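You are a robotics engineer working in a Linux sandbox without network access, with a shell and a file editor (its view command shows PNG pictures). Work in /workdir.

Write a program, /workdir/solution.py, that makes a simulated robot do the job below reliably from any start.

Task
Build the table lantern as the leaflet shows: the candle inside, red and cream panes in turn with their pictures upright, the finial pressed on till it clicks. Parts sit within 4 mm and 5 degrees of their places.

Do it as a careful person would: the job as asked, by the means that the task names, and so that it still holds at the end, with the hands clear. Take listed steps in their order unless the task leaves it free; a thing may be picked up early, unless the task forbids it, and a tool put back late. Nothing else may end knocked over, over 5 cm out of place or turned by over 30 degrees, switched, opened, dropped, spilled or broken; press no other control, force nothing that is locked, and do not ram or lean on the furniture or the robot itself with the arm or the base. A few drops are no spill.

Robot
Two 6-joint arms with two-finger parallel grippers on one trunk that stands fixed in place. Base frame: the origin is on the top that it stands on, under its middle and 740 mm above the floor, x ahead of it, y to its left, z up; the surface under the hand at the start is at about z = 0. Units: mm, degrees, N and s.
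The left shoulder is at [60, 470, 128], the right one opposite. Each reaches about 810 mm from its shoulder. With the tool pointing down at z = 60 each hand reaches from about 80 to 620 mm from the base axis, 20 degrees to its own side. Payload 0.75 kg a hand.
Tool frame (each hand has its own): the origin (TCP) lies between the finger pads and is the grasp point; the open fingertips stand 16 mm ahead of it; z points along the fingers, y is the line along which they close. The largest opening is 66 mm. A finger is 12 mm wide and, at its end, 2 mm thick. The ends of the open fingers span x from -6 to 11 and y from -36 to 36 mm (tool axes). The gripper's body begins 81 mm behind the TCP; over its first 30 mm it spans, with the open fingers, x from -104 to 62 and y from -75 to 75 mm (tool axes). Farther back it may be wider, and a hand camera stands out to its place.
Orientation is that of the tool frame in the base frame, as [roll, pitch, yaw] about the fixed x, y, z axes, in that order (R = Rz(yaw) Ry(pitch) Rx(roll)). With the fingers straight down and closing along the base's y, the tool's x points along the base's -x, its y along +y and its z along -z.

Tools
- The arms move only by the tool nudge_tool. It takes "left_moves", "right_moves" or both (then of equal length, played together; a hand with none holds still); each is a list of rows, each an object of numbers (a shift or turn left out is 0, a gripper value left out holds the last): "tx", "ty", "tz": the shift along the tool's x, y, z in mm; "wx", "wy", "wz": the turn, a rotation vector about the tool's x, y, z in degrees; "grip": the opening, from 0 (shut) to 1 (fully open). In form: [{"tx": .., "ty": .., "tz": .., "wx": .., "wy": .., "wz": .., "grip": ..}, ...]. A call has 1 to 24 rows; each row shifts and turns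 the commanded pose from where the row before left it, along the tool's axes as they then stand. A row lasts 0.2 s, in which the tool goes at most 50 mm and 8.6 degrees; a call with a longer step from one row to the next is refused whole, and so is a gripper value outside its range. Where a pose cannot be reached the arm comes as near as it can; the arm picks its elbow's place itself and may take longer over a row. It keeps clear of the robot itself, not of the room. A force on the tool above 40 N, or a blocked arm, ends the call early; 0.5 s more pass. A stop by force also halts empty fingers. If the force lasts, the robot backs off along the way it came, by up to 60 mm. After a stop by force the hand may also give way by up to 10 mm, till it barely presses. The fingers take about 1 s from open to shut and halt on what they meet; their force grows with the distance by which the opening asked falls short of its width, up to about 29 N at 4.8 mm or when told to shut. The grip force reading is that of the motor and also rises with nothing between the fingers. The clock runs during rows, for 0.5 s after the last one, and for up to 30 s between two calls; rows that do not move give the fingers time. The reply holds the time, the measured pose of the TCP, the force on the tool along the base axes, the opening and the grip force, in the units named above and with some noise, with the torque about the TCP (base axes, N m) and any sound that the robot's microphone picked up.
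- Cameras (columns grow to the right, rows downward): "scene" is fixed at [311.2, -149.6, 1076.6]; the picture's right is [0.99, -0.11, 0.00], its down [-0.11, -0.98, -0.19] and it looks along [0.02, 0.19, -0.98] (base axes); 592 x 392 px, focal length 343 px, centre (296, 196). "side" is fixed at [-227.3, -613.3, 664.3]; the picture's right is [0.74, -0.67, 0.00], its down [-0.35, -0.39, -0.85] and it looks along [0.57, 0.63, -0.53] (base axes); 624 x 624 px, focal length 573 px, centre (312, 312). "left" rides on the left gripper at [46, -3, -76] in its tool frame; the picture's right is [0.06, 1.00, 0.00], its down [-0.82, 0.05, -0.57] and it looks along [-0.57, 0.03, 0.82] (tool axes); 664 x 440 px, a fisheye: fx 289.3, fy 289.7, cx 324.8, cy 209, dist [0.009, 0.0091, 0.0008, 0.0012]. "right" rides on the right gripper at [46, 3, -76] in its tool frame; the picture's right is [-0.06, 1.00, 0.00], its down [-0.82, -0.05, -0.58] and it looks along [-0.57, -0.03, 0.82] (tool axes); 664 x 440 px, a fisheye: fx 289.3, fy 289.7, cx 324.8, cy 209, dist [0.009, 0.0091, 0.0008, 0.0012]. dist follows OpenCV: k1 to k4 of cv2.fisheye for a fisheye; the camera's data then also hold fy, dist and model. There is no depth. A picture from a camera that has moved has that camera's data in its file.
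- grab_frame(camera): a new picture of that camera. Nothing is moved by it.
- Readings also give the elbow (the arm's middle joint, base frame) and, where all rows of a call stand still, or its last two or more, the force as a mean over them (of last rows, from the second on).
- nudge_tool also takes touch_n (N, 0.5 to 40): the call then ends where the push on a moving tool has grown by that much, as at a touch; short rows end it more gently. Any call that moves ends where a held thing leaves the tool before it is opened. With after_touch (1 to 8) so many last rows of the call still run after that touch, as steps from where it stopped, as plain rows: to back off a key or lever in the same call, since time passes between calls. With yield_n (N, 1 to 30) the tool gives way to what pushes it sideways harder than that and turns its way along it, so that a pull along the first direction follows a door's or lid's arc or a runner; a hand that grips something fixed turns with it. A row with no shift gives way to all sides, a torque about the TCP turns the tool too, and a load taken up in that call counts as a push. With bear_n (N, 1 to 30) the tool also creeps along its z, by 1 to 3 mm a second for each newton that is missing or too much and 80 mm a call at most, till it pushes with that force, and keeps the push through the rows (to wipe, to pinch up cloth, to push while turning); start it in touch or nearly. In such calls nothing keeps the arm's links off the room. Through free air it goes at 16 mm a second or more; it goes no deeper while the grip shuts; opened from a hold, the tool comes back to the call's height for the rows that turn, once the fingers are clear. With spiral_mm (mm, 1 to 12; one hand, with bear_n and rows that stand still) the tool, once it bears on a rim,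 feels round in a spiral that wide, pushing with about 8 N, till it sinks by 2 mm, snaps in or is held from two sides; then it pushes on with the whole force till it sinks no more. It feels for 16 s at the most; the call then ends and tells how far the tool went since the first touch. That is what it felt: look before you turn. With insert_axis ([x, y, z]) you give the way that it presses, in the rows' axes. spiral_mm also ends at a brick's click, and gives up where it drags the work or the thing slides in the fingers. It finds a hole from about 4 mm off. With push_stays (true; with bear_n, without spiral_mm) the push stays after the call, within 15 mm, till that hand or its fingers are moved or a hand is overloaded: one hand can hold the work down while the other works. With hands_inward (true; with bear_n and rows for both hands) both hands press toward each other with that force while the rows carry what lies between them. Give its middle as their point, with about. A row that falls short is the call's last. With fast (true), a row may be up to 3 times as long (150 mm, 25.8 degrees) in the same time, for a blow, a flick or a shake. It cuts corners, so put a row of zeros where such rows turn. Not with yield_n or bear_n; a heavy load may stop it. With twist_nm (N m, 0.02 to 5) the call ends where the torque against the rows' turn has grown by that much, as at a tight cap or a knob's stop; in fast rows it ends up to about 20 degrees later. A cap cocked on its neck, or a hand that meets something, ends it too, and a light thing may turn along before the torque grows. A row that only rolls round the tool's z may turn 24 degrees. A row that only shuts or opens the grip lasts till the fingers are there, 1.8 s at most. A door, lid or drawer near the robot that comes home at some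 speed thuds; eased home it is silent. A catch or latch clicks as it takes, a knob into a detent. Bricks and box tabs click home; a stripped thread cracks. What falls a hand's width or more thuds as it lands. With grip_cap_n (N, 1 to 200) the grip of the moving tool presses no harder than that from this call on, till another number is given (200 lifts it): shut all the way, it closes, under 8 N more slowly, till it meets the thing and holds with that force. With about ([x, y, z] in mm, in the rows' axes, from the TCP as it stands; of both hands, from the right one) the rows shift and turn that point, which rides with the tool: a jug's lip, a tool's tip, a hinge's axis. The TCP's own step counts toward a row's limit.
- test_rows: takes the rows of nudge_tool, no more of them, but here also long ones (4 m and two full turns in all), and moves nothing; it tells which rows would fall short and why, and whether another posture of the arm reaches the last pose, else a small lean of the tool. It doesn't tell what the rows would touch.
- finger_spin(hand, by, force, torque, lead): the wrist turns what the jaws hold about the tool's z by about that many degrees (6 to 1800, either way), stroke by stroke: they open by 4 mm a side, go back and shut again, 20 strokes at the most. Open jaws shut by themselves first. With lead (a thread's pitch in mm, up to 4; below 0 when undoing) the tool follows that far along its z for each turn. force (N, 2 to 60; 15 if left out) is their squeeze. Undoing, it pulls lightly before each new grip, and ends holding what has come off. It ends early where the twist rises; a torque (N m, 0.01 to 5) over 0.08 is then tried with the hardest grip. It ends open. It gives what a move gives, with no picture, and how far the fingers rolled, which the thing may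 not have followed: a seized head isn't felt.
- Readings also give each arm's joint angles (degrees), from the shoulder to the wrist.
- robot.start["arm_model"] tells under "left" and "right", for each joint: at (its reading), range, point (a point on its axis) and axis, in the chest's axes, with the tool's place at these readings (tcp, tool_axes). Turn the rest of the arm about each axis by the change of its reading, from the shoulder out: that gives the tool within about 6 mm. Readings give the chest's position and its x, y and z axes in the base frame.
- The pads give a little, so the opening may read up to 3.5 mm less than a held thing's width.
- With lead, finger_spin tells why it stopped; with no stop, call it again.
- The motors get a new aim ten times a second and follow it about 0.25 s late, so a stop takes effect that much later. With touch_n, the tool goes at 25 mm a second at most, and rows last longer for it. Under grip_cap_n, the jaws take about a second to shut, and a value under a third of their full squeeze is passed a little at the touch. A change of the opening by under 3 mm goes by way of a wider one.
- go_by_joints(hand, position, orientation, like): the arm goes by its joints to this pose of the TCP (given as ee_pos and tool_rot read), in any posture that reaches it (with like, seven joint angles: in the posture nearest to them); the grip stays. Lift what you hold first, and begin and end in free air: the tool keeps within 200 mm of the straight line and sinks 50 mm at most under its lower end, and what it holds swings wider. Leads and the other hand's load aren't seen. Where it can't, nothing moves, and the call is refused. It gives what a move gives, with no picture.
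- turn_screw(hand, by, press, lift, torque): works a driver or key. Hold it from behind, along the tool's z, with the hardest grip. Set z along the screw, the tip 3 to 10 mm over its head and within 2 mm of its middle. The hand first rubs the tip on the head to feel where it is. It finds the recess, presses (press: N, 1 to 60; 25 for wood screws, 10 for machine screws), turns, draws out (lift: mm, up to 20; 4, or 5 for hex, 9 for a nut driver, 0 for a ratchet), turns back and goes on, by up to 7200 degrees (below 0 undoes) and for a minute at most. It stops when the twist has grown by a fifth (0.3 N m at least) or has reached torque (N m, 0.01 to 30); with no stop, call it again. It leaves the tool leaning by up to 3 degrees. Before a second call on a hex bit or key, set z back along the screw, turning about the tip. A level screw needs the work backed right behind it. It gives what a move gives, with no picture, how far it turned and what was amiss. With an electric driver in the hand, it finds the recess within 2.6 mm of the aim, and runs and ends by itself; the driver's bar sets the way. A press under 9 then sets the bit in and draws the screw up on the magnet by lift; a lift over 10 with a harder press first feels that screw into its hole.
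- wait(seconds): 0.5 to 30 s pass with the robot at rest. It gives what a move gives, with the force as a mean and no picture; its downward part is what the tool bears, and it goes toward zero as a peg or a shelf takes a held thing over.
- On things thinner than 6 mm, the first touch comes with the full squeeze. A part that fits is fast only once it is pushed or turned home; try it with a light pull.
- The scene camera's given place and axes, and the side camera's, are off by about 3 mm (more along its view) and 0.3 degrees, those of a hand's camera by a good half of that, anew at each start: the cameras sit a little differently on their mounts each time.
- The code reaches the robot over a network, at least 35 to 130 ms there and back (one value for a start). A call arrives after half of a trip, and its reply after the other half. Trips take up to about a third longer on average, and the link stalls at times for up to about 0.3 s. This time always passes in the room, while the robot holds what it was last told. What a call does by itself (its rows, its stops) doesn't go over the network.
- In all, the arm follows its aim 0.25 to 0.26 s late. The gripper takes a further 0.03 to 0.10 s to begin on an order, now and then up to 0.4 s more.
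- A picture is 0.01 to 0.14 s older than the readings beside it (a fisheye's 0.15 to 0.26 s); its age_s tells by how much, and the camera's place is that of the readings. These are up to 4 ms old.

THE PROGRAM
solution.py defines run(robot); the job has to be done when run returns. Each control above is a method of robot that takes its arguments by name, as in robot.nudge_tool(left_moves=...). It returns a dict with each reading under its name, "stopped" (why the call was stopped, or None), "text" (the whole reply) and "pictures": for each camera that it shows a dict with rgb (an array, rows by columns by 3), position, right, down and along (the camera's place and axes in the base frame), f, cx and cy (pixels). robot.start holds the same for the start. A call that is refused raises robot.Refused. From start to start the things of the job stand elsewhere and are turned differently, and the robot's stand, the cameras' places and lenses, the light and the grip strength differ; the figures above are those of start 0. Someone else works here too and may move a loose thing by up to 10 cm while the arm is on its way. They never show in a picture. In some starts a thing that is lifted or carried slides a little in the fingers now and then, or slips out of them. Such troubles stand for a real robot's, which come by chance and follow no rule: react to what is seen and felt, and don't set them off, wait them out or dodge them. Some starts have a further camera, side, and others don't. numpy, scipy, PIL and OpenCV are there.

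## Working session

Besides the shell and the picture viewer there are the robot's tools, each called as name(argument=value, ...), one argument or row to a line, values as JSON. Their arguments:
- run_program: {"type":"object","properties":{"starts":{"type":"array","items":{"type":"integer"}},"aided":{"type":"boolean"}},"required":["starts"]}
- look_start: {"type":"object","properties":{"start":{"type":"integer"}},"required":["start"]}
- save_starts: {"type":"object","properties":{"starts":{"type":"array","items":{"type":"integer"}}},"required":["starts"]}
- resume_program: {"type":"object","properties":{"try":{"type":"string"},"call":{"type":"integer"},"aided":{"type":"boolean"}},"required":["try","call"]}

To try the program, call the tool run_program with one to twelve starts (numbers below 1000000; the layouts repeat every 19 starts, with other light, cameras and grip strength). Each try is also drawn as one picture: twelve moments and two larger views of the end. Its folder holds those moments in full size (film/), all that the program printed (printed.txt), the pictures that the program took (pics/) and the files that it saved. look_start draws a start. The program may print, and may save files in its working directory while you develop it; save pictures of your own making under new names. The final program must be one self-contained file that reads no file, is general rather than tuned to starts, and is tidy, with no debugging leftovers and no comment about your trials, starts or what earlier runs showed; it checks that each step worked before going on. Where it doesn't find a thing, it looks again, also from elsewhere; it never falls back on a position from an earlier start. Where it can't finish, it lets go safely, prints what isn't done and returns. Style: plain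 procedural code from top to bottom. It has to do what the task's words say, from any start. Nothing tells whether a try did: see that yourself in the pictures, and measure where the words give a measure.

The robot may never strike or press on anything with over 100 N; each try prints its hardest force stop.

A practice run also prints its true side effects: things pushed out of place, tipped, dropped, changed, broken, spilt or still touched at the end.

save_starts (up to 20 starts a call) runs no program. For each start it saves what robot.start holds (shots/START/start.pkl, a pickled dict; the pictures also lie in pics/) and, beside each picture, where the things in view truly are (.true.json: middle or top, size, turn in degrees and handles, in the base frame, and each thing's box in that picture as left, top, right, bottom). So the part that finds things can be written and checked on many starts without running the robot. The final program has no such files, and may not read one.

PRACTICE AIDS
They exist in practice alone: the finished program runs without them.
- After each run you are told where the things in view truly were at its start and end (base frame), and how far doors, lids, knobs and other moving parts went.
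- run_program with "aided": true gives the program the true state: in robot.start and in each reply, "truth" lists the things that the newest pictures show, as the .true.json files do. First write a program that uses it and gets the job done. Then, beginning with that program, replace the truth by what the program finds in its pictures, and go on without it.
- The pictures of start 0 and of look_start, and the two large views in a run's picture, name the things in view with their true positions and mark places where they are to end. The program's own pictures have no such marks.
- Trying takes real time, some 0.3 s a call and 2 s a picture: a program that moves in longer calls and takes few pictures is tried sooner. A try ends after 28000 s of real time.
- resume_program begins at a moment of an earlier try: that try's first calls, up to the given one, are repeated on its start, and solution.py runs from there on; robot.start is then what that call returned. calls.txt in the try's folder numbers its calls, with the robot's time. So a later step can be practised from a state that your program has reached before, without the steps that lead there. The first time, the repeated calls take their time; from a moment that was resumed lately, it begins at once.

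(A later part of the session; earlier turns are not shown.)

```bash
cd /workdir; cat src/i_*.py src/j_*.py
```

```text
# ---------------------------------------------------------------- choosing postures and ways

MARGIN = 16.0
JOINT_ROOM, JOINT_EASE = np.array([5, 5, 27, 5, 3, 8]), np.array([20, 20, 25, 20, 15, 60])


class Trouble(Exception):
    """A step went wrong."""


def shoulder_of(world, side):
    return world[side]['chain']['points'][1]


def bearing_of(vector):
    return np.arctan2(vector[1], vector[0]) / DEG


def joint_cost(world, side, q):
    """Grows as joints near their limits or the arm is stretched; infinite where that is too near."""
    if q is None:
        return np.inf
    limits = world[side]['chain']['range']
    room = np.minimum(q - limits[:, 0], limits[:, 1] - q) - JOINT_ROOM
    if (room < 0).any() or q[4] < 15:
        return np.inf
    return (np.maximum(1 - room / JOINT_EASE, 0) ** 2).sum() + (q[3] / 60) ** 2


def joints_at(world, side, T):
    """The readings for a tool pose with the elbow up and the wrist bent down, or None."""
    wrist = apply(T, (0, 0, -WRIST_LENGTH)) - shoulder_of(world, side)
    if norm(wrist) > 605:
        return None
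    chain, bend = world[side]['chain'], 2 * np.arccos(norm(wrist) / 606) / DEG
    slope = np.arcsin(wrist[2] / norm(wrist)) / DEG - bend / 2
    guess = np.array([bearing_of(wrist) * chain['axes'][0, 2], 79 - slope - bend, bend + 11, 0, 80 + slope, 0])
    tool, axes, _ = links(chain, guess)
    guess[5] = wrap(yaw_of(T) - yaw_of(tool)) * np.sign(axes[5, 2])
    q = joints_for(world, side, T, guess)
    return None if q is None else wrap(q)


def surroundings(world, without=(), more=()):
    return dict(work=stacked(work_bodies(world, without) + tray_bodies(world) + list(more)), walls=stacked(wall_bodies(world)))


def room_for(around, points, radius=0.0):
    """The room that these points have. The walls' bodies have the margin in them already."""
    return min(distances(around['work'], points).min(), distances(around['walls'], points).min() + MARGIN) - radius


def arm_room(world, side, q, around):
    limbs = limb_points(world, side, q)
    return min(room_for(around, apply(tool_pose(world, side, q), HAND_POINTS)),
               room_for(around, limbs, LIMB_RADIUS), room_for(around, limbs[1:2], ELBOW_RADIUS))


def stance_cost(world, side, T, lift, around, opening=None):
    """How awkward it is to have the tool at T and to rise straight up from there."""
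    cost = 0.0
    for height, weight in ((lift, 0.5), (0, 1.0)):
        q = joints_at(world, side, raised(T, height))
        cost += weight * joint_cost(world, side, q)
        room = arm_room(world, side, q, around) if cost < np.inf else 0.0
        if room < MARGIN:
            return np.inf
        cost += weight * max(1 - (room - MARGIN) / 25, 0) ** 2
    if opening is not None:
        room = room_for(around, apply(T, finger_points(opening)))
        cost += 2 * max(1 - room / 14, 0) ** 2 if room > -4 else np.inf
    return cost


def easiest(world, side, poses, lift, around, opening=None):
    """The cost and the number of the least awkward of these poses of the tool."""
    costs = [stance_cost(world, side, T, lift, around, opening) for T in poses]
    return min(costs), int(np.argmin(costs))


def joint_line(world, side, a, b):
    count = max(norm(tool_pose(world, side, a)[:3, 3] - tool_pose(world, side, b)[:3, 3]) / 36, np.abs(b - a).max() / 6.5)
    return list(np.linspace(a, b, int(count) + 2)[1:])


def moving_room(world, side, q, around):
    """The room of the arm with its fingers and what they hold."""
    points, part = finger_points(world[side]['opening']), held_part(world, side)
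    if part:
        points = np.r_[points, apply(part['at'], part['skin'])]
    points = apply(tool_pose(world, side, q), points)
    return min(arm_room(world, side, q, around), room_for(around, points), points[:, 2].min() - TRAY_FLOOR)


def ways_up(world, side, q, around):
    """Paths straight up from q that end in free air. Beyond its reach the arm swings up from the shoulder."""
    path, ways, room = [q], [], moving_room(world, side, q, around)
    for _ in range(20):
        if room >= MARGIN:
            ways.append(list(path))
        higher = joints_for(world, side, raised(tool_pose(world, side, path[-1]), 12), path[-1])
        straight = joint_cost(world, side, higher) < np.inf
        if not straight:
            higher = path[-1] - (0, 1.5, 0, 0, 0, 0)
        before, room = room, moving_room(world, side, higher, around)
        if len(ways) == 12 or (not straight and room < min(before - 1, MARGIN)):
            break
        path.append(higher)
    return ways


def route(world, side, start, goal, around):
    """A clear path of joint readings: up, across and down. None if there is none."""
    ups, downs = ways_up(world, side, start, around), ways_up(world, side, goal, around)
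    pairs = [(up, down) for up in ups[::2] + ups[-1:] for down in downs[::2] + downs[-1:]]
    for up, down in sorted(pairs, key=lambda pair: len(pair[0]) + len(pair[1]) + 0.1 * abs(len(pair[0]) - len(pair[1]))):
        across = joint_line(world, side, up[-1], down[-1])
        fine = np.linspace(up[-1], down[-1], 2 * len(across) + 1)[1:-1]
        if all(moving_room(world, side, q, around) >= MARGIN - 4 for q in fine):
            corner = [up[-1]] * 2 * (len(up) > 1)
            return up[1:2] + up[2:-1:2] + corner + across + down[:0:-2] + down[1:2] + [goal]
    return None


def park_pose(world, side):
    return grip_pose(shoulder_of(world, side) + (210, 0, 140), 0, 10)


def move(world, side, path, learning=True, mover=None):
    """Follows a path, and makes sure that the arm got through and still has what it held."""
    done = mover(world, side, path) if mover else drive(world, side, path, learning)
    part = held_part(world, side)
    if part and world[side]['opening'] < 0.45 * part['width']:
        part.update(frame=None, at=part_pose(world, part), found=False)
        raise Trouble('the %s slipped out of the fingers' % part['name'])
    if not done:
        raise Trouble('the %s arm was held up (%s)' % (side, world['reply']['stopped'] or 'it fell short'))


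def travel(world, side, T):
    """Takes the tool to T, with the other arm out of the way."""
    park(world, other(side))
    go_round(world, side, T)


def go_round(world, side, T):
    """Takes the tool to T, over and around all that is known."""
    goal, around = joints_at(world, side, T), surroundings(world)
    if goal is None:
        raise Trouble('the %s arm cannot reach there' % side)
    path = route(world, side, world[side]['q'], goal, around)
    for y in (0.5, 1.0) if path is None else ():
        via = joints_at(world, side, grip_pose((280, y * shoulder_of(world, side)[1], 300), 0, 20))
        halves = route(world, side, world[side]['q'], via, around), route(world, side, via, goal, around)
        if path is None and None not in halves:
            path = halves[0] + halves[1]
    if path is None:
        raise Trouble('the %s arm has no clear way' % side)
    move(world, side, path)


def straight(world, side, T, stride=12.0, learning=True, mover=None):
    path = line_path(world, side, [T], stride)
    if path is None:
        raise Trouble('the %s arm cannot reach there' % side)
    move(world, side, path, learning, mover)


def rise(world, side, height, stride=8.0):
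    straight(world, side, raised(tool_pose(world, side), height), stride)


SLACK = np.array([0.15, 0.15, 0.2, 0.3, 0.25, 0.25])


def settle(world, side, T, tolerance, point=(0, 0, 0), tries=5):
    """Comes down onto T again and again till the point of the tool is well placed.
    Each time all joints back off first, so that they arrive with the same lag."""
    q = joints_for(world, side, T, world[side]['q'])
    above = None if q is None else joints_for(world, side, raised(T, 8), q)
    if above is None:
        raise Trouble('the %s arm cannot reach there' % side)
    back = above + np.sign(above - q) * SLACK
    for k in range(tries):
        move(world, side, [back, back, (back + q) / 2, q])
        miss = apply(tool_pose(world, side), point) - apply(T, point)
        if norm(miss * (1, 1, 0.3)) < tolerance * (1 + 0.15 * k):
            break


def park(world, side):
    if norm(tool_pose(world, side)[:3, 3] - park_pose(world, side)[:3, 3]) > 40:
        go_round(world, side, park_pose(world, side))


def other(side):
    return SIDES[1 - SIDES.index(side)]


# ---------------------------------------------------------------- looking

def scene_view(world):
    view = make_view(world['robot'].grab_frame(camera='scene')['pictures']['scene'])
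    view['blocks'] = arm_bodies(world, 'left') + arm_bodies(world, 'right')
    return view


def viewing_pose(world, side, target, swing=0.0, distance=150.0):
    """The cost and the pose for looking at a point, from about swing degrees off the arm's own direction."""
    around, ahead = surroundings(world), bearing_of(target - shoulder_of(world, side)) + swing
    best = np.inf, None
    for extra, far, pitch, turn in sorted(((far / 60 + abs(pitch - 15) / 40 + abs(turn) / 60, far, pitch, turn)
                                           for far in (0, 45, 90, 140) for pitch in (0, 15, 30, 45) for turn in range(-120, 121, 30))):
        if extra < best[0]:
            T = grip_pose(target, ahead + turn, pitch) @ pose((0, 0, -distance - far))
            cost = extra + stance_cost(world, side, T, 0, around)
            spare = 0 if world[side]['calibrated'] else 25
            if cost < best[0] and moving_room(world, side, joints_at(world, side, T), around) > MARGIN + spare:
                best = cost, T
    return best


def look_at(world, side, target, swing=0.0, distance=150.0):
    """A picture of a point from a hand's camera, or None if the hand can get no view of it."""
    T = viewing_pose(world, side, np.array(target, float), swing, distance)[1]
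    if T is None:
        return None
    travel(world, side, T)
    return hand_view(world, side)


def nearest_free_side(world, place):
    sides = [side for side in SIDES if not held_part(world, side)]
    return min(sides, key=lambda side: norm(shoulder_of(world, side)[:2] - place[:2]))


def lantern_outline(world, with_parts=False):
    """The plinth's outline where the parts on it leave it in view. As they may lean, their own edges
    count only if asked for, and then those that move least."""
    parts = [part for part in world['parts'] if part['frame'] == 'plinth' and part['found']]
    cover = [(SWAYING_BODIES[part['kind']], part['at']) for part in parts] + [(PLINTH_BODIES[0], np.eye(4))]

    def outline(eye):
        edges = plinth_outline(eye)
        edges = [edges[~hidden(eye, edges[:, :3], cover[:-1])]]
        for k, part in enumerate(parts if with_parts else ()):
            more = part['outline'](apply(inv(part['at']), eye))
            more = placed_edges(part['at'], more[(more[:, 2] > 60) == (part['kind'] != 'pane')][::3])
            edges.append(more[~hidden(eye, more[:, :3], cover[:k] + cover[k + 1:])])
        return np.concatenate(edges)

    return outline


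def with_load(world, name):
    """The names of a thing and of what moves with it."""
    return [name] + [part['name'] for part in world['parts'] if part['frame'] == name != 'rack']


def outline_in(world, view, name, bodies):
    if name != 'plinth':
        return rack_outline if name == 'rack' else roof_outline
    return lantern_outline(world, len(visible_edges(view, lantern_outline(world), thing_pose(world, name), bodies)) < 35)


def see(world, view, name, yaws=(0,)):
    """Fits a large thing's outline in a hand's picture and learns from it. Its pose there, or None."""
    T, bodies = thing_pose(world, name), work_bodies(world, with_load(world, name), held=True)
    outline, spread = outline_in(world, view, name, bodies), 1.5 * doubt(world, view, T, name)
    found = max((fit([view], outline, turned(T, yaw), spread, bodies) for yaw in yaws), key=lambda r: r['score'])
    share, count = (0.65, 40) if norm(spread[:3], axis=1).max() > 5 else (0.5, 15)
    if found['share'] < share or found['count'] < count:
        return None
    if len(yaws) > 1:
        found['T'] = turned(found['T'], -60 * round(yaw_of(inv(T) @ found['T']) / 60))
        world['x'][ERRORS[name]][2] = yaw_of(found['T'])
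    learn(world, view, name, found)
    return found['T']


def see_lantern(world, view):
    """The plinth's pose; where it is out of the picture, a part on it shows that it has not moved."""
    T, bodies = thing_pose(world, 'plinth'), work_bodies(world, with_load(world, 'plinth'), held=True)
    if len(visible_edges(view, outline_in(world, view, 'plinth', bodies), T, bodies)) >= 25:
        base = see(world, view, 'plinth')
        if base is not None:
            return base
    parts = [part for part in world['parts'] if part['frame'] == 'plinth' and part['found']]
    parts.sort(key=lambda part: -len(visible_edges(view, part['outline'], T @ part['at'], work_bodies(world, [part['name']], True))))
    for part in parts[:2]:
        seen = see_part(world, view, part, T @ part['at'], 0.4, (1.5, 1.5, 0.3))
        if seen is not None and norm((seen - T @ part['at'])[:3, 3]) < 3.5:
            return T
    return None


def see_held(world, view, part, fresh=False):
    """Measures how a part has slid and swung in the fingers. False if it does not show there."""
    spin = 1.0 if len(part['turns']) < 12 else 0.003
    slack = spread_of((0.6, 0.4, 1.5), (0.5, 1.1, spin), np.eye(4), np.add(part['grip'], (5, 0, -13)))
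    fits = []
    for at, size in ((part['at'], 1), (part['grasped'], 4))[fresh:]:
        T = view['tool'] @ at
        fits.append(fit([view], part['outline'], T, size * np.kron(np.eye(2), T[:3, :3]) @ slack, work_bodies(world, [part['name']])))
    best = fits[-1] if fits[-1]['score'] > fits[0]['score'] + 0.05 else fits[0]
    if best['share'] > 0.55:
        part['at'] = inv(view['tool']) @ best['T']
    return best['share'] > 0.55


def see_part(world, view, part, T, shift, turn, about=None):
    """Fits a part's outline near T in a hand's picture. Its pose there, or None."""
    spread = spread_of(shift, turn, T, about)
    if part['frame'] != view['side']:
        spread = 1.3 * doubt(world, view, T, part['frame'], spread)
    found = fit([view], part['outline'], T, spread, work_bodies(world, [part['name']], held=True))
    return found['T'] if found['share'] > 0.55 and found['count'] > 20 else None


def taken(world, place, name):
    """Whether something else is known to be at this place."""
    built = name == 'roof' and part_named(world, name)['seated']
    bodies = work_bodies(world, with_load(world, name) + with_load(world, 'plinth') * built) + wall_bodies(world)[2:]
    return distances(stacked(bodies), np.array([[*place, z] for z in (6, 16)])).min() < 10 or norm(place) < 55


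def level_at(world, place):
    trays = [] if world['tray'] is None else [(world['tray'], TRAY)]
    trays.append((thing_pose(world, 'rack') @ flat(RACK_TRAY_SHIFT, 0), RACK_TRAY))
    return TRAY_FLOOR * any((np.abs(apply(inv(T), (*place, 0))[:2]) < half).all() for T, half in trays)


def confirm(world, name, place):
    """Goes to see whether the thing is at this place, and takes in where exactly."""
    side, part = nearest_free_side(world, place), None if name == 'plinth' else part_named(world, name)
    if name in ERRORS:
        before = thing_pose(world, name)
        set_thing(world, name, flat(*place, 0, yaw_of(before)), 10, 8)
        if part and part['seated']:
            set_thing(world, 'plinth', thing_pose(world, name) @ inv(before) @ thing_pose(world, 'plinth'), 10, 8)
    else:
        part.update(frame=None, at=flat(*place, level_at(world, place)))
    if part:
        part['found'] = True
    if name in ERRORS:
        view = look_at(world, side, (*place, world['level'][name] + 25))
        return view is not None and see(world, view, name, (0, -15, 15, -30, 30)) is not None
    view = look_at(world, side, (*place, 25), 0, 120)
    if view is None:
        return False
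    for large in ('plinth', 'roof'):
        if large in world['known'] and norm(thing_pose(world, large)[:2, 3] - place) < 200:
            see(world, view, large)
    score, nearer = round_places([view], name, work_bodies(world, [name]), 1, place)[0]
    T = see_part(world, view, part, flat(*nearer, part['at'][2, 3]), (5, 5, 2), (0.5, 0.5, 0.01)) if score > 0.2 else None
    if T is not None:
        part['at'] = flat(*T[:3, 3])
    return T is not None


SEARCH_PLACES = [(110, -130), (110, 130), (60, -290), (260, -120), (380, -60), (300, 90), (220, -330), (400, -260)]


def locate(world, name, views=()):
    """Finds the plinth, the roof, the candle or the finial: from the scene camera, else with the hands' cameras."""
    tried, part = [], {} if name == 'plinth' else part_named(world, name)
    part['found'] = False
    last = [thing_pose(world, name)[:2, 3]] if name in world['known'] else []
    for place in [None] + SEARCH_PLACES:
        if place is not None:
            views = [look_at(world, nearest_free_side(world, np.array(place)), (*place, 0), 0, 260)]
        elif not views:
            for side in SIDES:
                park(world, side)
            views = [scene_view(world)]
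        found = [] if None in views else round_places(views, name, count=12, level=world['level'].get(name, 0))
        places = [at for score, at in found
                  if score > 0.25 and not taken(world, at, name) and sum(norm(at - old) < 25 for old in tried) < 2]
        for at in places[:2] + last * (place is None):
            tried.append(at)
            if confirm(world, name, at):
                return
            part['found'] = False
    raise Trouble('the %s cannot be found' % name)


def find_rack(world):
    """Measures the rack with the left hand's camera, and tells the red panes from the cream ones."""
    for swing, distance in ((30, 230), (0, 260), (60, 260)):
        view = look_at(world, 'left', apply(thing_pose(world, 'rack'), (0, 0, 20)), swing, distance)
        if view is not None and see(world, view, 'rack') is not None:
            break
    else:
        raise Trouble('the rack cannot be found')
    panes = [part for part in world['parts'] if part['kind'] == 'pane']
    face = np.array([(0, y, z) for y in range(-18, 19, 6) for z in range(70, 105, 6)])
    redness = [np.median(sample(view_tint, project(view, apply(part_pose(world, part), face))))
               for view_tint in [np.ascontiguousarray(tints(view)[0])] for part in panes]
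    for rank, k in enumerate(np.argsort(redness)[::-1]):
        panes[k].update(name='%s pane %d' % ('red' if rank < 3 else 'cream', rank % 3 + 1), red=rank < 3)


def survey(world):
    """Finds everything, and from several views of the plinth how each arm's readings are off."""
    for side in SIDES:
        tool = tool_pose(world, side)
        if tool[2, 3] < 240:
            drive(world, side, joint_line(world, side, world[side]['q'], world[side]['q'] - (0, 8, 0, 0, 0, 0)))
        park(world, side)
    scene = scene_view(world)
    score, rack = best_turned([scene], 'tray', 8, rack_shape, 230, MAP_POINTS[..., 1] > 0)
    if score < 0.3:
        raise Trouble('the rack cannot be found')
    set_thing(world, 'rack', rack, 8, 2.5)
    score, tray = best_turned([scene], 'tray', 8, tray_shape, 220, norm(MAP_POINTS - rack[:2, 3], axis=2) > 250)
    world['tray'] = tray if score > 0.3 else None
    score, leaflet = best_turned([scene], 'leaflet', 8, leaflet_shape, 210, MAP_POINTS[..., 0] > rack[0, 3] + 100)
    world['leaflet'] = leaflet if score > 0.15 else None
    for k, at in enumerate(RACKED_PANES):
        add_part(world, 'pane %d' % k, 'pane', 'rack', at)
    for k, at in enumerate(RACKED_POSTS):
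        add_part(world, 'post %d' % (k + 1), 'post', 'rack', at)
    for name in ('roof', 'candle', 'finial'):
        add_part(world, name, name, 'roof' if name == 'roof' else None, np.eye(4))['found'] = False
    locate(world, 'plinth', [scene])
    for side in ('right', 'left'):
        for swing, distance in ((0, 190), (-55, 150), (55, 140)):
            view = look_at(world, side, apply(thing_pose(world, 'plinth'), (0, 0, DECK)), swing, distance)
            if view is not None and see(world, view, 'plinth') is None:
                locate(world, 'plinth')
        world[side]['calibrated'] = True
        if side == 'right':
            locate(world, 'roof', [scene])
    find_rack(world)
    for name in ('finial', 'candle'):
        locate(world, name, [scene])
```

```bash
cd /workdir; cat src/k_*.py; cat exp/log.py; cat dg.sh; cat off.py
```

```text
# ---------------------------------------------------------------- taking and placing parts

WALL_TOP = DECK - PEG + POST_HEIGHT


def grasp_of(part, pitch):
    return grip_pose(part['grip'], 0, pitch)


def seat_turns(part):
    """A post's hole is in view only from outside the panes, or straight through the gap between them."""
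    return POST_TURNS if part['kind'] == 'post' else part['turns']


def outside_of(part, seat):
    """A post comes down outside the panes and then goes in between them."""
    return pose(16.0 * (part['kind'] == 'post') * seat[:3, 3] * (1, 1, 0) / HOLE_RING)


def approach_height(part, seat):
    """How far over its seat a part is clear of all that is built."""
    return (WALL_TOP - seat[2, 3] if part['kind'] in ('pane', 'post') else part['depth']) + MARGIN + 4


def plan_carry(world, part, goal, lift, more=()):
    """The arm, the grasp, and the part's turns at both ends that make for the easiest carry to a goal."""
    start, around = part_pose(world, part), surroundings(world, [part['name']], more)
    clearing = 130 if part['frame'] == 'rack' else 50
    best = dict(cost=np.inf)
    for side in SIDES:
        for rank, pitch in enumerate(part['pitches']):
            grasp, cost = grasp_of(part, pitch), 0.25 * rank
            if cost < best['cost']:
                first, a = easiest(world, side, [turned(start, yaw) @ grasp for yaw in part['turns']], clearing, around, part['open'])
                cost += first
            if cost < best['cost']:
                second, b = easiest(world, side, [turned(goal, yaw) @ grasp for yaw in seat_turns(part)], lift, around)
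                if cost + second < best['cost']:
                    best = dict(cost=cost + second, side=side, grasp=grasp, first=part['turns'][a], second=seat_turns(part)[b])
    return best


def find_standing(world, view, part):
    """Where a waiting part stands in a hand's picture, or None."""
    if part['kind'] == 'roof':
        return see(world, view, 'roof')
    if part['frame'] is not None:
        see(world, view, part['frame'])
    shift = (3, 3, 1.5) if part['frame'] is None else (1.2, 1.2, 0.7)
    T = see_part(world, view, part, part_pose(world, part), shift, (0.7, 0.7, 1.0 * (part['kind'] == 'pane') + 0.01))
    if T is not None and part['frame'] is None:
        T = flat(*T[:3, 3])
        part['at'] = T
    return T


def take(world, side, part, grasp, turn):
    """Picks up a part, looking at it twice on the way down, and lifts it a little."""
    set_grip(world, side, part['open'])
    T = part_pose(world, part)
    for height in (70, 30):
        (travel if height > 50 else straight)(world, side, raised(turned(T, turn) @ grasp, height))
        T = find_standing(world, hand_view(world, side), part)
        if T is None:
            part['found'] = part['frame'] == 'rack'
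            raise Trouble('the %s is not where it was' % part['name'])
    T = turned(T, turn)
    straight(world, side, raised(T @ grasp, 10))
    settle(world, side, T @ grasp, 1.0, tries=3)
    set_grip(world, side, 0)
    if abs(world[side]['opening'] - part['width']) > 2.5:
        set_grip(world, side, part['open'])
        rise(world, side, 40)
        raise Trouble('the fingers did not close on the %s as they should' % part['name'])
    part['home'] = part['frame'], inv(frame_pose(world, part['frame'])) @ T
    part.update(frame=side, at=inv(tool_pose(world, side)) @ T)
    part['grasped'] = part['at']
    world['known'].discard(part['name'])
    rise(world, side, 30, 6)
    rise(world, side, 30)
    see_held(world, hand_view(world, side), part, fresh=True)


def look_past(world, side, part, frame):
    """Measures in one picture how a part lies in the hand and where the thing is that it goes onto."""
    view = hand_view(world, side)
    see_held(world, view, part)
    if part['kind'] == 'roof':
        return frame_pose(world, frame), view
    loosen(world, frame, 0.25, 0.12)
    return see_lantern(world, view) if frame == 'plinth' else see(world, view, frame), view


def let_go(world, side, part, frame, at):
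    set_grip(world, side, part['let go'])
    part.update(frame=frame, at=at)
    rise(world, side, 36)


PECKS = np.r_[np.zeros((3, 3)), ring(0.8, 0, 4), np.zeros((1, 3)), ring(1.6, 0, 6, 15)]


def sight_from(world, side, part, frame, T):
    """How well the hand's camera, with the tool at T, would see past the part that it holds."""
    view = dict(world[side]['lens'], T=T @ camera_mount(world, side), blocks=finger_bodies(T, part['width']))
    held = [(body, T @ part['at']) for body in part['bodies']]
    outline = lantern_outline(world) if frame == 'plinth' else outline_in(world, view, frame, ())
    count = len(visible_edges(view, outline, thing_pose(world, frame), held + work_bodies(world, with_load(world, frame))))
    behind_foot = on_level(view, project(view, apply(T @ part['at'], ring(10, 0))), 0.0)
    dim = part['kind'] == 'post' and hidden(view['T'][:3, 3], behind_foot, work_bodies(world)).any()
    return min(count, 120) - 70 * dim


def stood_off(world, side, part, frame, T):
    """A pose of the tool beside T from which the camera has a good view."""
    if part['kind'] == 'roof':
        return T
    level, around, best = flat(0, 0, 0, bearing_of(-T[:3, 0])), surroundings(world), (-np.inf, T)
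    for back, aside in [(back, aside) for back in (0, 45, 90, 135) for aside in (0, -55, 55, -110, 110)]:
        there = pose(apply(level, (-back, aside, 0))) @ T
        worth = sight_from(world, side, part, frame, there) - 0.12 * np.hypot(back, aside)
        if worth > best[0]:
            worth -= 8 * stance_cost(world, side, there, 0, around)
        if worth > best[0] and moving_room(world, side, joints_at(world, side, there), around) > 10:
            best = worth, there
    return best[1]


def carry(world, side, part, T, stride, **how):
    straight(world, side, T @ inv(part['at']), stride, **how)


def line_up(world, side, part, T, tolerance):
    """Brings the foot of a held part to within the tolerance of where it is at T."""
    if norm((part_pose(world, part) - T)[:3, 3] * (1, 1, 0.3)) > tolerance:
        settle(world, side, T @ inv(part['at']), tolerance, part['at'][:3, 3])


def try_seat(world, side, part, frame, seat, aim):
    """Lowers a part from just above its seat. True if it went in; else it is lifted again."""
    depth = part['depth']
    carry(world, side, part, raised(aim, depth - 6), 2.5, mover=go_on)
    if (part_pose(world, part) - aim)[2, 3] < depth - 1.5:
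        carry(world, side, part, raised(aim, depth - part['carried']), 3, mover=go_on)
        base = look_past(world, side, part, frame)[0]
        miss = (inv(aim if base is None else base @ seat) @ part_pose(world, part))[:3, 3]
        if miss[2] < depth - 3.5 and norm(miss[:2]) < 4.5:
            return True
    carry(world, side, part, raised(aim, depth + 10), 5, learning=False)
    return False


def lower_into(world, side, part, frame, seat):
    """Brings a held part into its seat, trying places close by if it catches on the rim."""
    outside = outside_of(part, seat) @ seat
    high, low, hover = approach_height(part, seat), part['depth'] + 16, part['depth'] + 6
    travel(world, side, stood_off(world, side, part, frame, raised(frame_pose(world, frame) @ outside, high) @ inv(part['at'])))
    base, view = look_past(world, side, part, frame)
    if base is None:
        loosen(world, frame, 7, 4)
        base = see(world, view, frame)
    if base is None:
        locate(world, frame)
        raise Trouble('the %s was not where it had been' % frame)
    carry(world, side, part, raised(base @ outside, high), 25)
    line_up(world, side, part, raised(base @ outside, high - 6), 3.0)
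    if high > low + 20:
        carry(world, side, part, raised(base @ outside, low), 12)
        base = look_past(world, side, part, frame)[0]
        if base is not None:
            line_up(world, side, part, raised(base @ outside, low - 6), 1.0)
            carry(world, side, part, raised(base @ seat, low - 2), 4)
    for _ in range(2 if part['kind'] == 'post' else 4):
        peck = seat @ pose(part['play'] * PECKS[part['tries'] % len(PECKS)])
        if base is not None:
            line_up(world, side, part, raised(base @ peck, hover), 1.0)
            base = look_past(world, side, part, frame)[0]
        if base is None:
            break
        line_up(world, side, part, raised(base @ peck, hover), 0.4 * part['play'])
        part['tries'] += 1
        if try_seat(world, side, part, frame, seat, base @ peck):
            return
    carry(world, side, part, raised(frame_pose(world, frame) @ outside, low), 4)
    raise Trouble('the %s does not go into its place' % part['name'])


def press_home(world, side):
    """Presses the finial down, a little at a time. True once it has clicked."""
    for _ in range(10):
        if 'snap' in world['sounds'] or 'click' in world['sounds']:
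            return True
        straight(world, side, raised(tool_pose(world, side), -2.5), 1.5, mover=go_on)
    return False


def seat_miss(world, view, part):
    """How far a hand's picture shows a part to be from its seat, or None if it does not show it there."""
    if part['kind'] == 'roof':
        T, seat = see(world, view, 'roof'), thing_pose(world, 'plinth') @ part['seat']
    else:
        base = see(world, view, part['frame'])
        base = thing_pose(world, part['frame']) if base is None else base
        T = see_part(world, view, part, base @ part['seat'], (0.8, 0.8, 3), (1.5, 1.5, 0.5 if part['kind'] == 'pane' else 0.01))
        seat = base @ part['seat']
        if T is not None:
            part['at'] = inv(base) @ T
    return None if T is None else motion(inv(seat) @ T)


def sits_well(miss):
    return miss is not None and norm(miss[:3]) < 3.5 and norm(miss[3:]) < 4.5


def check_seat(world, side, part):
    """Looks at a part that has been put in place, and again from elsewhere if it seems amiss."""
    miss = seat_miss(world, hand_view(world, side), part)
    for swing in (0, 50, -50):
        if not sits_well(miss):
            view = look_at(world, side, apply(part_pose(world, part), part['grip']) - (0, 0, 30), swing, 130)
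            again = None if view is None else seat_miss(world, view, part)
            miss = miss if again is None else again
    print(part['name'], 'sits off by', miss)
    part['seated'], part['found'] = sits_well(miss), miss is not None
    if not part['seated']:
        raise Trouble('the %s does not sit in its place' % part['name'])


def mount(world, part, frame, seat):
    """Puts one part into its seat on the plinth or the roof, and looks whether it sits there."""
    if not part['found']:
        locate(world, part['name'])
    lift, outside = approach_height(part, seat), outside_of(part, seat)
    if part['frame'] not in SIDES:
        plan = plan_carry(world, part, thing_pose(world, frame) @ outside @ seat, lift)
        if plan['cost'] == np.inf:
            raise Trouble('neither arm can carry the %s to its place' % part['name'])
        part['seat'] = turned(seat, plan['second'])
        if part['kind'] == 'roof':
            rehearse(world, plan['side'], part, part['seat'] @ plan['grasp'])
        take(world, plan['side'], part, plan['grasp'], plan['first'])
    side, world['sounds'] = part['frame'], ''
    seats = [part['seat']] + [turned(seat, yaw) for yaw in seat_turns(part)]
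    costs = [stance_cost(world, side, thing_pose(world, frame) @ outside @ T @ inv(part['at']), lift, surroundings(world)) for T in seats]
    part['seat'] = seat = seats[0 if costs[0] < min(costs) + 1 else np.argmin(costs)]
    lower_into(world, side, part, frame, seat)
    clicked = part['kind'] != 'finial' or press_home(world, side)
    if part['kind'] == 'roof':
        world['level']['roof'] = ROOF_LEVEL
        set_thing(world, 'roof', thing_pose(world, 'plinth') @ seat, 1.5, 1)
        frame, seat = 'roof', np.eye(4)
    let_go(world, side, part, frame, seat)
    check_seat(world, side, part)
    if not clicked:
        raise Trouble('the finial does not click')


def rehearse(world, side, part, grasp):
    """Looks at the lantern from where the hand will be when the roof hides it."""
    for height in (part['depth'] + MARGIN + 4, part['depth'] + 6):
        travel(world, side, raised(thing_pose(world, 'plinth') @ grasp, height))
        if see(world, hand_view(world, side), 'plinth') is None:
            locate(world, 'plinth')
            raise Trouble('the plinth was not where it had been')


# ---------------------------------------------------------------- making room

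def reach_excess(world, places, left, right, trunk):
    """By how much places of the plinth are too far from either shoulder or too near the trunk."""
    away = [norm(places - shoulder_of(world, side)[:2], axis=-1) for side in SIDES]
    return np.maximum(np.maximum(away[0] - left, away[1] - right), trunk - norm(places, axis=-1))


def off_line(points, a, b):
    """The distances of points from the lines from a to b."""
    run = b - a
    share = np.clip(((points - a) * run).sum(-1) / np.maximum((run * run).sum(-1), 1e-6), 0, 1)
    return norm(points - a - share[..., None] * run, axis=-1)


def building_place(world):
    """The nearest place for the plinth at which both arms can work all around it."""
    here = thing_pose(world, 'plinth')[:2, 3]
    if reach_excess(world, here, 508, 568, 172) <= 0:
        return here
    places = MAP_POINTS[::2, ::2].reshape(-1, 2)
    places = places[norm(places - here, axis=1) < 130]
    rims = distances(stacked(tray_bodies(world) + wall_bodies(world)), np.c_[places, np.full(len(places), 6)])
    cost = norm(places - here, axis=1) + 8 * np.maximum(reach_excess(world, places, 498, 558, 185), 0) \
        + 20 * np.maximum(FLANGE_RADIUS + 10 - rims, 0)
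    for name in ('candle', 'finial'):
        cost += 60 * (off_line(part_pose(world, part_named(world, name))[:2, 3], here, places) < FLANGE_RADIUS + 28)
    return places[cost.argmin()]


def set_aside(world, part, keep_off):
    """Stands the candle or the finial on a free spot away from the line keep_off."""
    here = part_pose(world, part)[:2, 3]
    places = MAP_POINTS[48:240:6, 70:-70:6].reshape(-1, 2)
    bodies = work_bodies(world, [part['name']]) + tray_bodies(world) + wall_bodies(world)
    room = distances(stacked(bodies), np.c_[places, np.full(len(places), 6)])
    good = (room > 50) & (off_line(places, *keep_off) > 190) & (norm(places, axis=1) > 160)
    for place in sorted(places[good], key=lambda place: norm(place - here))[:30:3]:
        spot = flat(*place, level_at(world, place))
        plan = plan_carry(world, part, spot, 50)
        if plan['cost'] < 3:
            side, spot = plan['side'], turned(spot, plan['second'])
            take(world, side, part, plan['grasp'], plan['first'])
            return set_down(world, side, part, spot)
    raise Trouble('there is no free spot for the %s' % part['name'])


def set_down(world, side, part, spot):
    travel(world, side, raised(spot, 30) @ inv(part['at']))
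    see_held(world, hand_view(world, side), part)
    straight(world, side, raised(spot, 6) @ inv(part['at']), 8)
    straight(world, side, raised(spot, -3) @ inv(part['at']), 2, mover=go_on)
    T = part_pose(world, part)
    let_go(world, side, part, None, flat(*T[:2, 3], spot[2, 3]))


def drag_plinth(world, place):
    """Pinches the plinth between its well and a flat side, and slides it to the place."""
    plinth, around = thing_pose(world, 'plinth'), surroundings(world)
    pull = np.r_[place - plinth[:2, 3], 0]
    face = wrap(bearing_of(pull) - yaw_of(plinth) - 30, 60)
    face = bearing_of(pull) - yaw_of(plinth) - face
    options = []
    for side in SIDES:
        for turn, yaw, pitch in [(turn, yaw, pitch) for turn in (0, 180) for yaw in (-90, 90) for pitch in (0, 10, 20)]:
            grasp = flat(0, 0, 0, face + turn) @ grip_pose((45.5, 0, 30), yaw, pitch)
            cost = sum(stance_cost(world, side, pose(share * pull) @ plinth @ grasp, 50, around) for share in (0, 1))
            options.append((cost + pitch / 40 + turn / 360, side, grasp))
    cost, side, grasp = min(options, key=lambda option: option[0])
    if cost == np.inf:
        raise Trouble('neither arm can draw the plinth near')
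    set_grip(world, side, 66)
    travel(world, side, raised(plinth @ grasp, 70))
    plinth = see(world, hand_view(world, side), 'plinth')
    if plinth is None:
        locate(world, 'plinth')
        raise Trouble('the plinth was not where it had been')
    straight(world, side, raised(plinth @ grasp, 30))
    settle(world, side, raised(plinth @ grasp, 22), 1.2, tries=3)
    if see(world, hand_view(world, side), 'plinth') is None:
        rise(world, side, 50)
        locate(world, 'plinth')
        raise Trouble('the plinth was not where it had been')
    straight(world, side, plinth @ grasp, 4, mover=go_on)
    set_grip(world, side, 0)
    start = aim = tool_pose(world, side)
    goal = pose(pull) @ start
    for _ in range(4 * (abs(world[side]['opening'] - 51) < 4)):
        aim = moved(aim, np.r_[(goal - tool_pose(world, side))[:2, 3], np.zeros(4)])
        if not drive(world, side, line_path(world, side, [aim], 4), False) or norm((goal - tool_pose(world, side))[:2, 3]) < 5:
            break
    drive(world, side, [world[side]['q']], False)
    shift = (tool_pose(world, side) - start)[:3, 3] * (1, 1, 0)
    set_thing(world, 'plinth', pose(shift) @ plinth, 5, 4)
    set_grip(world, side, 66)
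    rise(world, side, 50)
    view = look_at(world, side, apply(thing_pose(world, 'plinth'), (0, 0, DECK)))
    if view is None or see(world, view, 'plinth') is None:
        locate(world, 'plinth')


LANTERN_BODIES = [solid(column(FLANGE_RADIUS, 0, 140, 12)), solid(np.r_[column(EAVE_RADIUS, 140, 146, 12), column(20, 140, 200)])]


def make_room(world):
    """Draws the plinth within reach, and moves the candle or the finial if it is in the way."""
    for name in ('candle', 'finial'):
        if not part_named(world, name)['found']:
            locate(world, name)
    here, place = thing_pose(world, 'plinth')[:2, 3], building_place(world)
    finial = part_named(world, 'finial')
    if norm(place - here) > 0:
        for part in (part_named(world, 'candle'), finial):
            if off_line(part_pose(world, part)[:2, 3], here, place) < FLANGE_RADIUS + 28:
                set_aside(world, part, (here, place))
        drag_plinth(world, place)
    plinth = thing_pose(world, 'plinth')
    if reach_excess(world, plinth[:2, 3], 520, 580, 160) > 0:
        raise Trouble('the plinth is not within easy reach')
    if plan_carry(world, finial, plinth @ ROOF_SEAT @ FINIAL_SEAT, 30, [(body, plinth) for body in LANTERN_BODIES[:1]])['cost'] > 4:
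        set_aside(world, finial, (plinth[:2, 3], plinth[:2, 3]))


# ---------------------------------------------------------------- the job

def persist(step, world, *arguments, tries=7):
    for left in reversed(range(tries)):
        try:
            return step(world, *arguments)
        except Trouble as trouble:
            print('Trouble: %s.' % trouble)
            if not left:
                raise


def build_order(world):
    """The parts with their seats, in the leaflet's order; within a step the far seats come first."""
    def far_first(seats):
        return sorted(seats, key=lambda seat: -norm((thing_pose(world, 'plinth') @ seat)[:3, 3] - shoulder_of(world, 'left')))

    def near_first(parts):
        return sorted(parts, key=lambda part: part['at'][1, 3])

    panes = [part for part in world['parts'] if part['kind'] == 'pane']
    return [(part_named(world, 'candle'), CANDLE_SEAT),
            *zip(near_first([pane for pane in panes if pane['red']]), far_first(PANE_SEATS[::2])),
            *zip(near_first([pane for pane in panes if not pane['red']]), far_first(PANE_SEATS[1::2])),
            *zip(near_first([part for part in world['parts'] if part['kind'] == 'post']), far_first(POST_SEATS)),
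            (part_named(world, 'roof'), ROOF_SEAT), (part_named(world, 'finial'), FINIAL_SEAT)]


def run(robot):
    world = make_world(robot)
    try:
        survey(world)
        persist(make_room, world)
        for part, seat in build_order(world):
            persist(mount, world, part, 'roof' if part['kind'] == 'finial' else 'plinth', seat)
    except Trouble as trouble:
        print('Not done:', trouble)
    for side in SIDES:
        park(world, side)


# ---- development logging
import pickle, time, traceback
np.set_printoptions(precision=2, suppress=True, linewidth=200)
LOG = []
_out = open('log.txt', 'w'); _print = print
def print(*a):
    _print(*a, file=_out, flush=True)
    if str(a[0]).startswith(('Not done', 'Traceback')): _print(*a)
STATE = {}
def T_(): return '%6.1f' % STATE['w']['reply']['time']
def _wrap(name, after=None, before=None):
    inner = globals()[name]
    def outer(*a, **k):
        if before: before(*a, **k)
        r = inner(*a, **k)
        if after: after(r, *a, **k)
        return r
    globals()[name] = outer
def _keep(v, w, *a):
    LOG.append(dict(tag=v.get('side', 'scene'), time=w['reply']['time'], v={k: x for k, x in v.items() if k not in ('light', 'ridges', 'rgb', 'tints')},
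                    jpg=cv2.imencode('.png', v['rgb'].astype(np.uint8))[1], fits=[], x=w['x'].copy(), truth=STATE.get('truth')))
    v['id'] = len(LOG) - 1
_wrap('make_world', lambda w, r: STATE.update(w=w))
_wrap('hand_view', _keep); _wrap('scene_view', _keep)
def _oname(o): return next((n for n in ('plinth', 'rack', 'roof', 'pane', 'post', 'candle', 'finial') if globals()[n + '_outline'] is o), 'plinth')
def _fit(r, views, o, T, spread, bodies=(), search=True):
    v = views[0]
    LOG[v['id']]['fits'].append(dict(edges=visible_edges(v, o, r['T'], bodies)[:, :3].astype(np.float32), name=_oname(o), T0=T, spread=spread, bodies=bodies if not isinstance(bodies, list) else [(b.astype(np.float32), t.astype(np.float32)) for b, t in bodies], cam=v['T'].copy(), blocks=v['blocks'], r=dict(r)))
    print('     fit', v['id'], _oname(o), '%.2f %d' % (r['share'], r['count']), gap(r['T'], T))
_wrap('fit', _fit)
def _reply(r, w, reply):
    if reply.get('stopped') or reply.get('heard'): print(T_(), '!!', reply.get('stopped'), '|', reply.get('heard'), [reply[s + '_contact_force'] for s in SIDES], [reply[s + '_width'] for s in SIDES])
_wrap('take_reply', _reply)
TRUE = {}
def _truth(reply):
    th = reply.get('truth')
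    th = th.get('things', []) if isinstance(th, dict) else th or []
    for t in th:
        if t['name'] in ('lantern plinth', 'lantern roof', 'battery candle', 'brass finial'):
            old = TRUE.get(t['name'])
            held = any(p['frame'] in SIDES and p['kind'] in t['name'] for p in STATE['w']['parts'])
            if old is not None and not held and (norm(np.subtract(old['centre'], t['centre'])) > 1.5 or abs(wrap(old['yaw'] - t['yaw'])) > 1.5):
                print(T_(), 'TRUE move', t['name'], old['centre'], old['yaw'], '->', t['centre'], t['yaw'], t['tilt'])
            TRUE[t['name']] = t
    STATE['truth'] = th
def _where(w, part, seat):
    th = STATE.get('truth') or []
    if 'lantern plinth' not in TRUE: return
    c = apply(part_pose(w, part), (0, 0, 0.5 * part['skin'][:, 2].max()))
    th = [t for t in th if part['kind'] in t['name']]
    if not th: return
    t = min(th, key=lambda t: norm(c - t['centre']))
    pl = TRUE['lantern plinth']; P = flat(*pl['centre'][:2], 0, pl['yaw'] + 60 * round(wrap(yaw_of(thing_pose(w, 'plinth')) - pl['yaw']) / 60))
    print('   TRUE', t['name'], 'off', apply(inv(P @ seat), t['centre'])[:2], 'foot', t['foot_top_z'][0], 'tilt', t['tilt'], 'yaw', round(wrap(t['yaw'] - yaw_of(P @ seat) + 90, 60), 1))
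class _Robot:
    def __init__(s, r): s.r = r; s.start = r.start; s.Refused = r.Refused
    def __getattr__(s, n):
        def call(**k):
            reply = getattr(s.r, n)(**k)
            if n == 'grab_frame': _truth(reply)
            return reply
        return call
for _n in ('locate', 'confirm', 'drag_plinth'): _wrap(_n, before=lambda w, *a, _n=_n, **k: print(T_(), _n, *[x for x in a if not isinstance(x, list)]))
for _n in ('mount', 'set_aside'): _wrap(_n, before=lambda w, p, *a, _n=_n, **k: print(T_(), '==', _n, p['name']))
_wrap('mount', lambda r, w, p, f, s: _where(w, p, s))
_wrap('plan_carry', lambda r, w, p, *a: print(T_(), ' plan', p['name'], {k: (round(float(v), 2) if k not in ('grasp', 'side') else v if k == 'side' else round(lean_of(v @ np.diag([1, -1, -1, 1])))) for k, v in r.items()}))
_wrap('go_round', lambda r, w, s, T: print(T_(), '  travel', s, T[:3, 3].round(), gap(tool_pose(w, s), T)[:3], w[s]['q'].round()))
_wrap('settle', lambda r, w, s, T, tol, point=(0, 0, 0), **k: print(T_(), '  settle', apply(tool_pose(w, s), point) - apply(T, point), gap(tool_pose(w, s), T)[3:]))
_wrap('go_on', lambda r, w, s, path: print(T_(), '  go_on', gap(tool_pose(w, s), tool_pose(w, s, path[-1])), w['reply'][s + '_contact_force']))
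_wrap('try_seat', lambda r, w, s, p, f, seat, aim: print(T_(), '  try ->', r), lambda w, s, p, f, seat, aim: print(T_(), '  try from', motion(inv(aim) @ part_pose(w, p)), 'in hand', motion(inv(p['grasped']) @ p['at'])))
_wrap('set_grip', lambda r, w, s, o: print(T_(), '  grip', s, o, w[s]['opening']))
_wrap('survey', lambda r, w: print(T_(), 'survey', w['x'], [(p['name'], part_pose(w, p)[:3, 3]) for p in w['parts'] if p['kind'] != 'post'], w['tray'] if w['tray'] is None else motion(w['tray']), w['leaflet'] if w['leaflet'] is None else motion(w['leaflet'])))
_run = run
def run(robot):
    try: _run(_Robot(robot))
    except Exception: print(traceback.format_exc())
    finally: pickle.dump(LOG, open('log.pkl', 'wb'))
#!/bin/bash
for r in "$@"; do echo -n "#### $r: "; grep -E "TRUE move|==|Trouble|!!|try ->|locate|Not done|Error" runs/$r/log.txt | sed 's/^ *[0-9.]* *try -> True/T/; s/^ *[0-9.]* *try -> False/F/; s/^ *[0-9.]* == mount \(.\)\(.\).*/\1\2:/; s/^ *[0-9.]* !! None | snap.*/snap/; s/^ *[0-9.]* locate \(..\).*/L\1/; s/^Trouble: \(.*\)/<\1>/' | tr '\n' ' ' | sed 's/  */ /g; s/: /:/g; s/\([TF]\) \([TF]\)/\1\2/g;s/\([TF]\) \([TF]\)/\1\2/g'; echo; done
from lay import *
import core
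def fake(s,L=None,verbose=False):
    st=pickle.load(open(f'shots/{s}/start.pkl','rb'));L=L or layout(s)
    class R: start=st
    w=make_world(R);out=[];rows=[0]
    def drive(w,side,path,learning=True): w[side]['q']=np.array(path[-1]);rows[0]+=len(path)+2.5;return True
    def grip(w,side,o):
        if o==0:
            p=min(w['parts'],key=lambda p:norm(apply(part_pose(w,p),p['grip'])-tool_pose(w,side)[:3,3]));o=p['width'] if norm(apply(part_pose(w,p),p['grip'])-tool_pose(w,side)[:3,3])<5 else 52
        w[side]['opening']=o;rows[0]+=10
    def hv(w,side): rows[0]+=4;w['sounds']='click';return dict(tool=tool_pose(w,side),side=side)
    core.drive=drive;core.go_on=drive;core.set_grip=grip;core.hand_view=hv
    core.see_lantern=lambda w,v:thing_pose(w,'plinth');core.see_held=lambda *a,**k:True;core.see=lambda w,v,n,y=0:thing_pose(w,n);core.see_part=lambda w,v,p,T,*a:T;core.fit=lambda v,o,T,*a:dict(T=T,score=1,share=1)
    core.print=lambda *a:None if 'off by' in str(a) else out.append(str(a))
    if not hasattr(core,'pc'): core.pc=core.plan_carry;core.sa=core.set_aside
    def pc(w,p,*a):
        r=core.pc(w,p,*a);out.append('%s%.1f%s'%(p['name'][:2],r['cost'],'' if 'side' not in r else r['side'][0]+'%d'%round(lean_of(r['grasp']@np.diag([1,-1,-1,1])))));return r
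    core.plan_carry=pc
    core.set_aside=lambda w,p,k:(out.append('ASIDE'),core.sa(w,p,k))
    for n in('plinth','rack','roof'): set_thing(w,n,L[n],1,1)
    w['tray']=L['rack']@flat(-17,-538);w['leaflet']=L['rack']@flat(160,-250)
    for k,at in enumerate(RACKED_PANES): add_part(w,'pane%d'%k,'pane','rack',at)['red']=k<3
    for k,at in enumerate(RACKED_POSTS): add_part(w,'post%d'%k,'post','rack',at)
    add_part(w,'roof','roof','roof',np.eye(4))
    for n in('candle','finial'): add_part(w,n,n,None,flat(*L[n][:3,3]))
    for side in SIDES: w[side]['calibrated']=True
    t=time.time()
    try:
        for side in SIDES: park(w,side)
        persist(make_room,w,tries=2);out.append('drag%s'%(thing_pose(w,'plinth')-L['plinth'])[:2,3].round())
        for part,seat in build_order(w): persist(mount,w,part,'roof' if part['kind']=='finial' else 'plinth',seat,tries=1)
        for side in SIDES: park(w,side)
    except Trouble as e: out.append('FAIL %s'%e)
    print(s,' '.join(out),'cpu %.0f sim %.0f'%(time.time()-t,rows[0]*.2),flush=True)
if __name__=='__main__':
    for s in map(int,sys.argv[1:]): fake(s)
```

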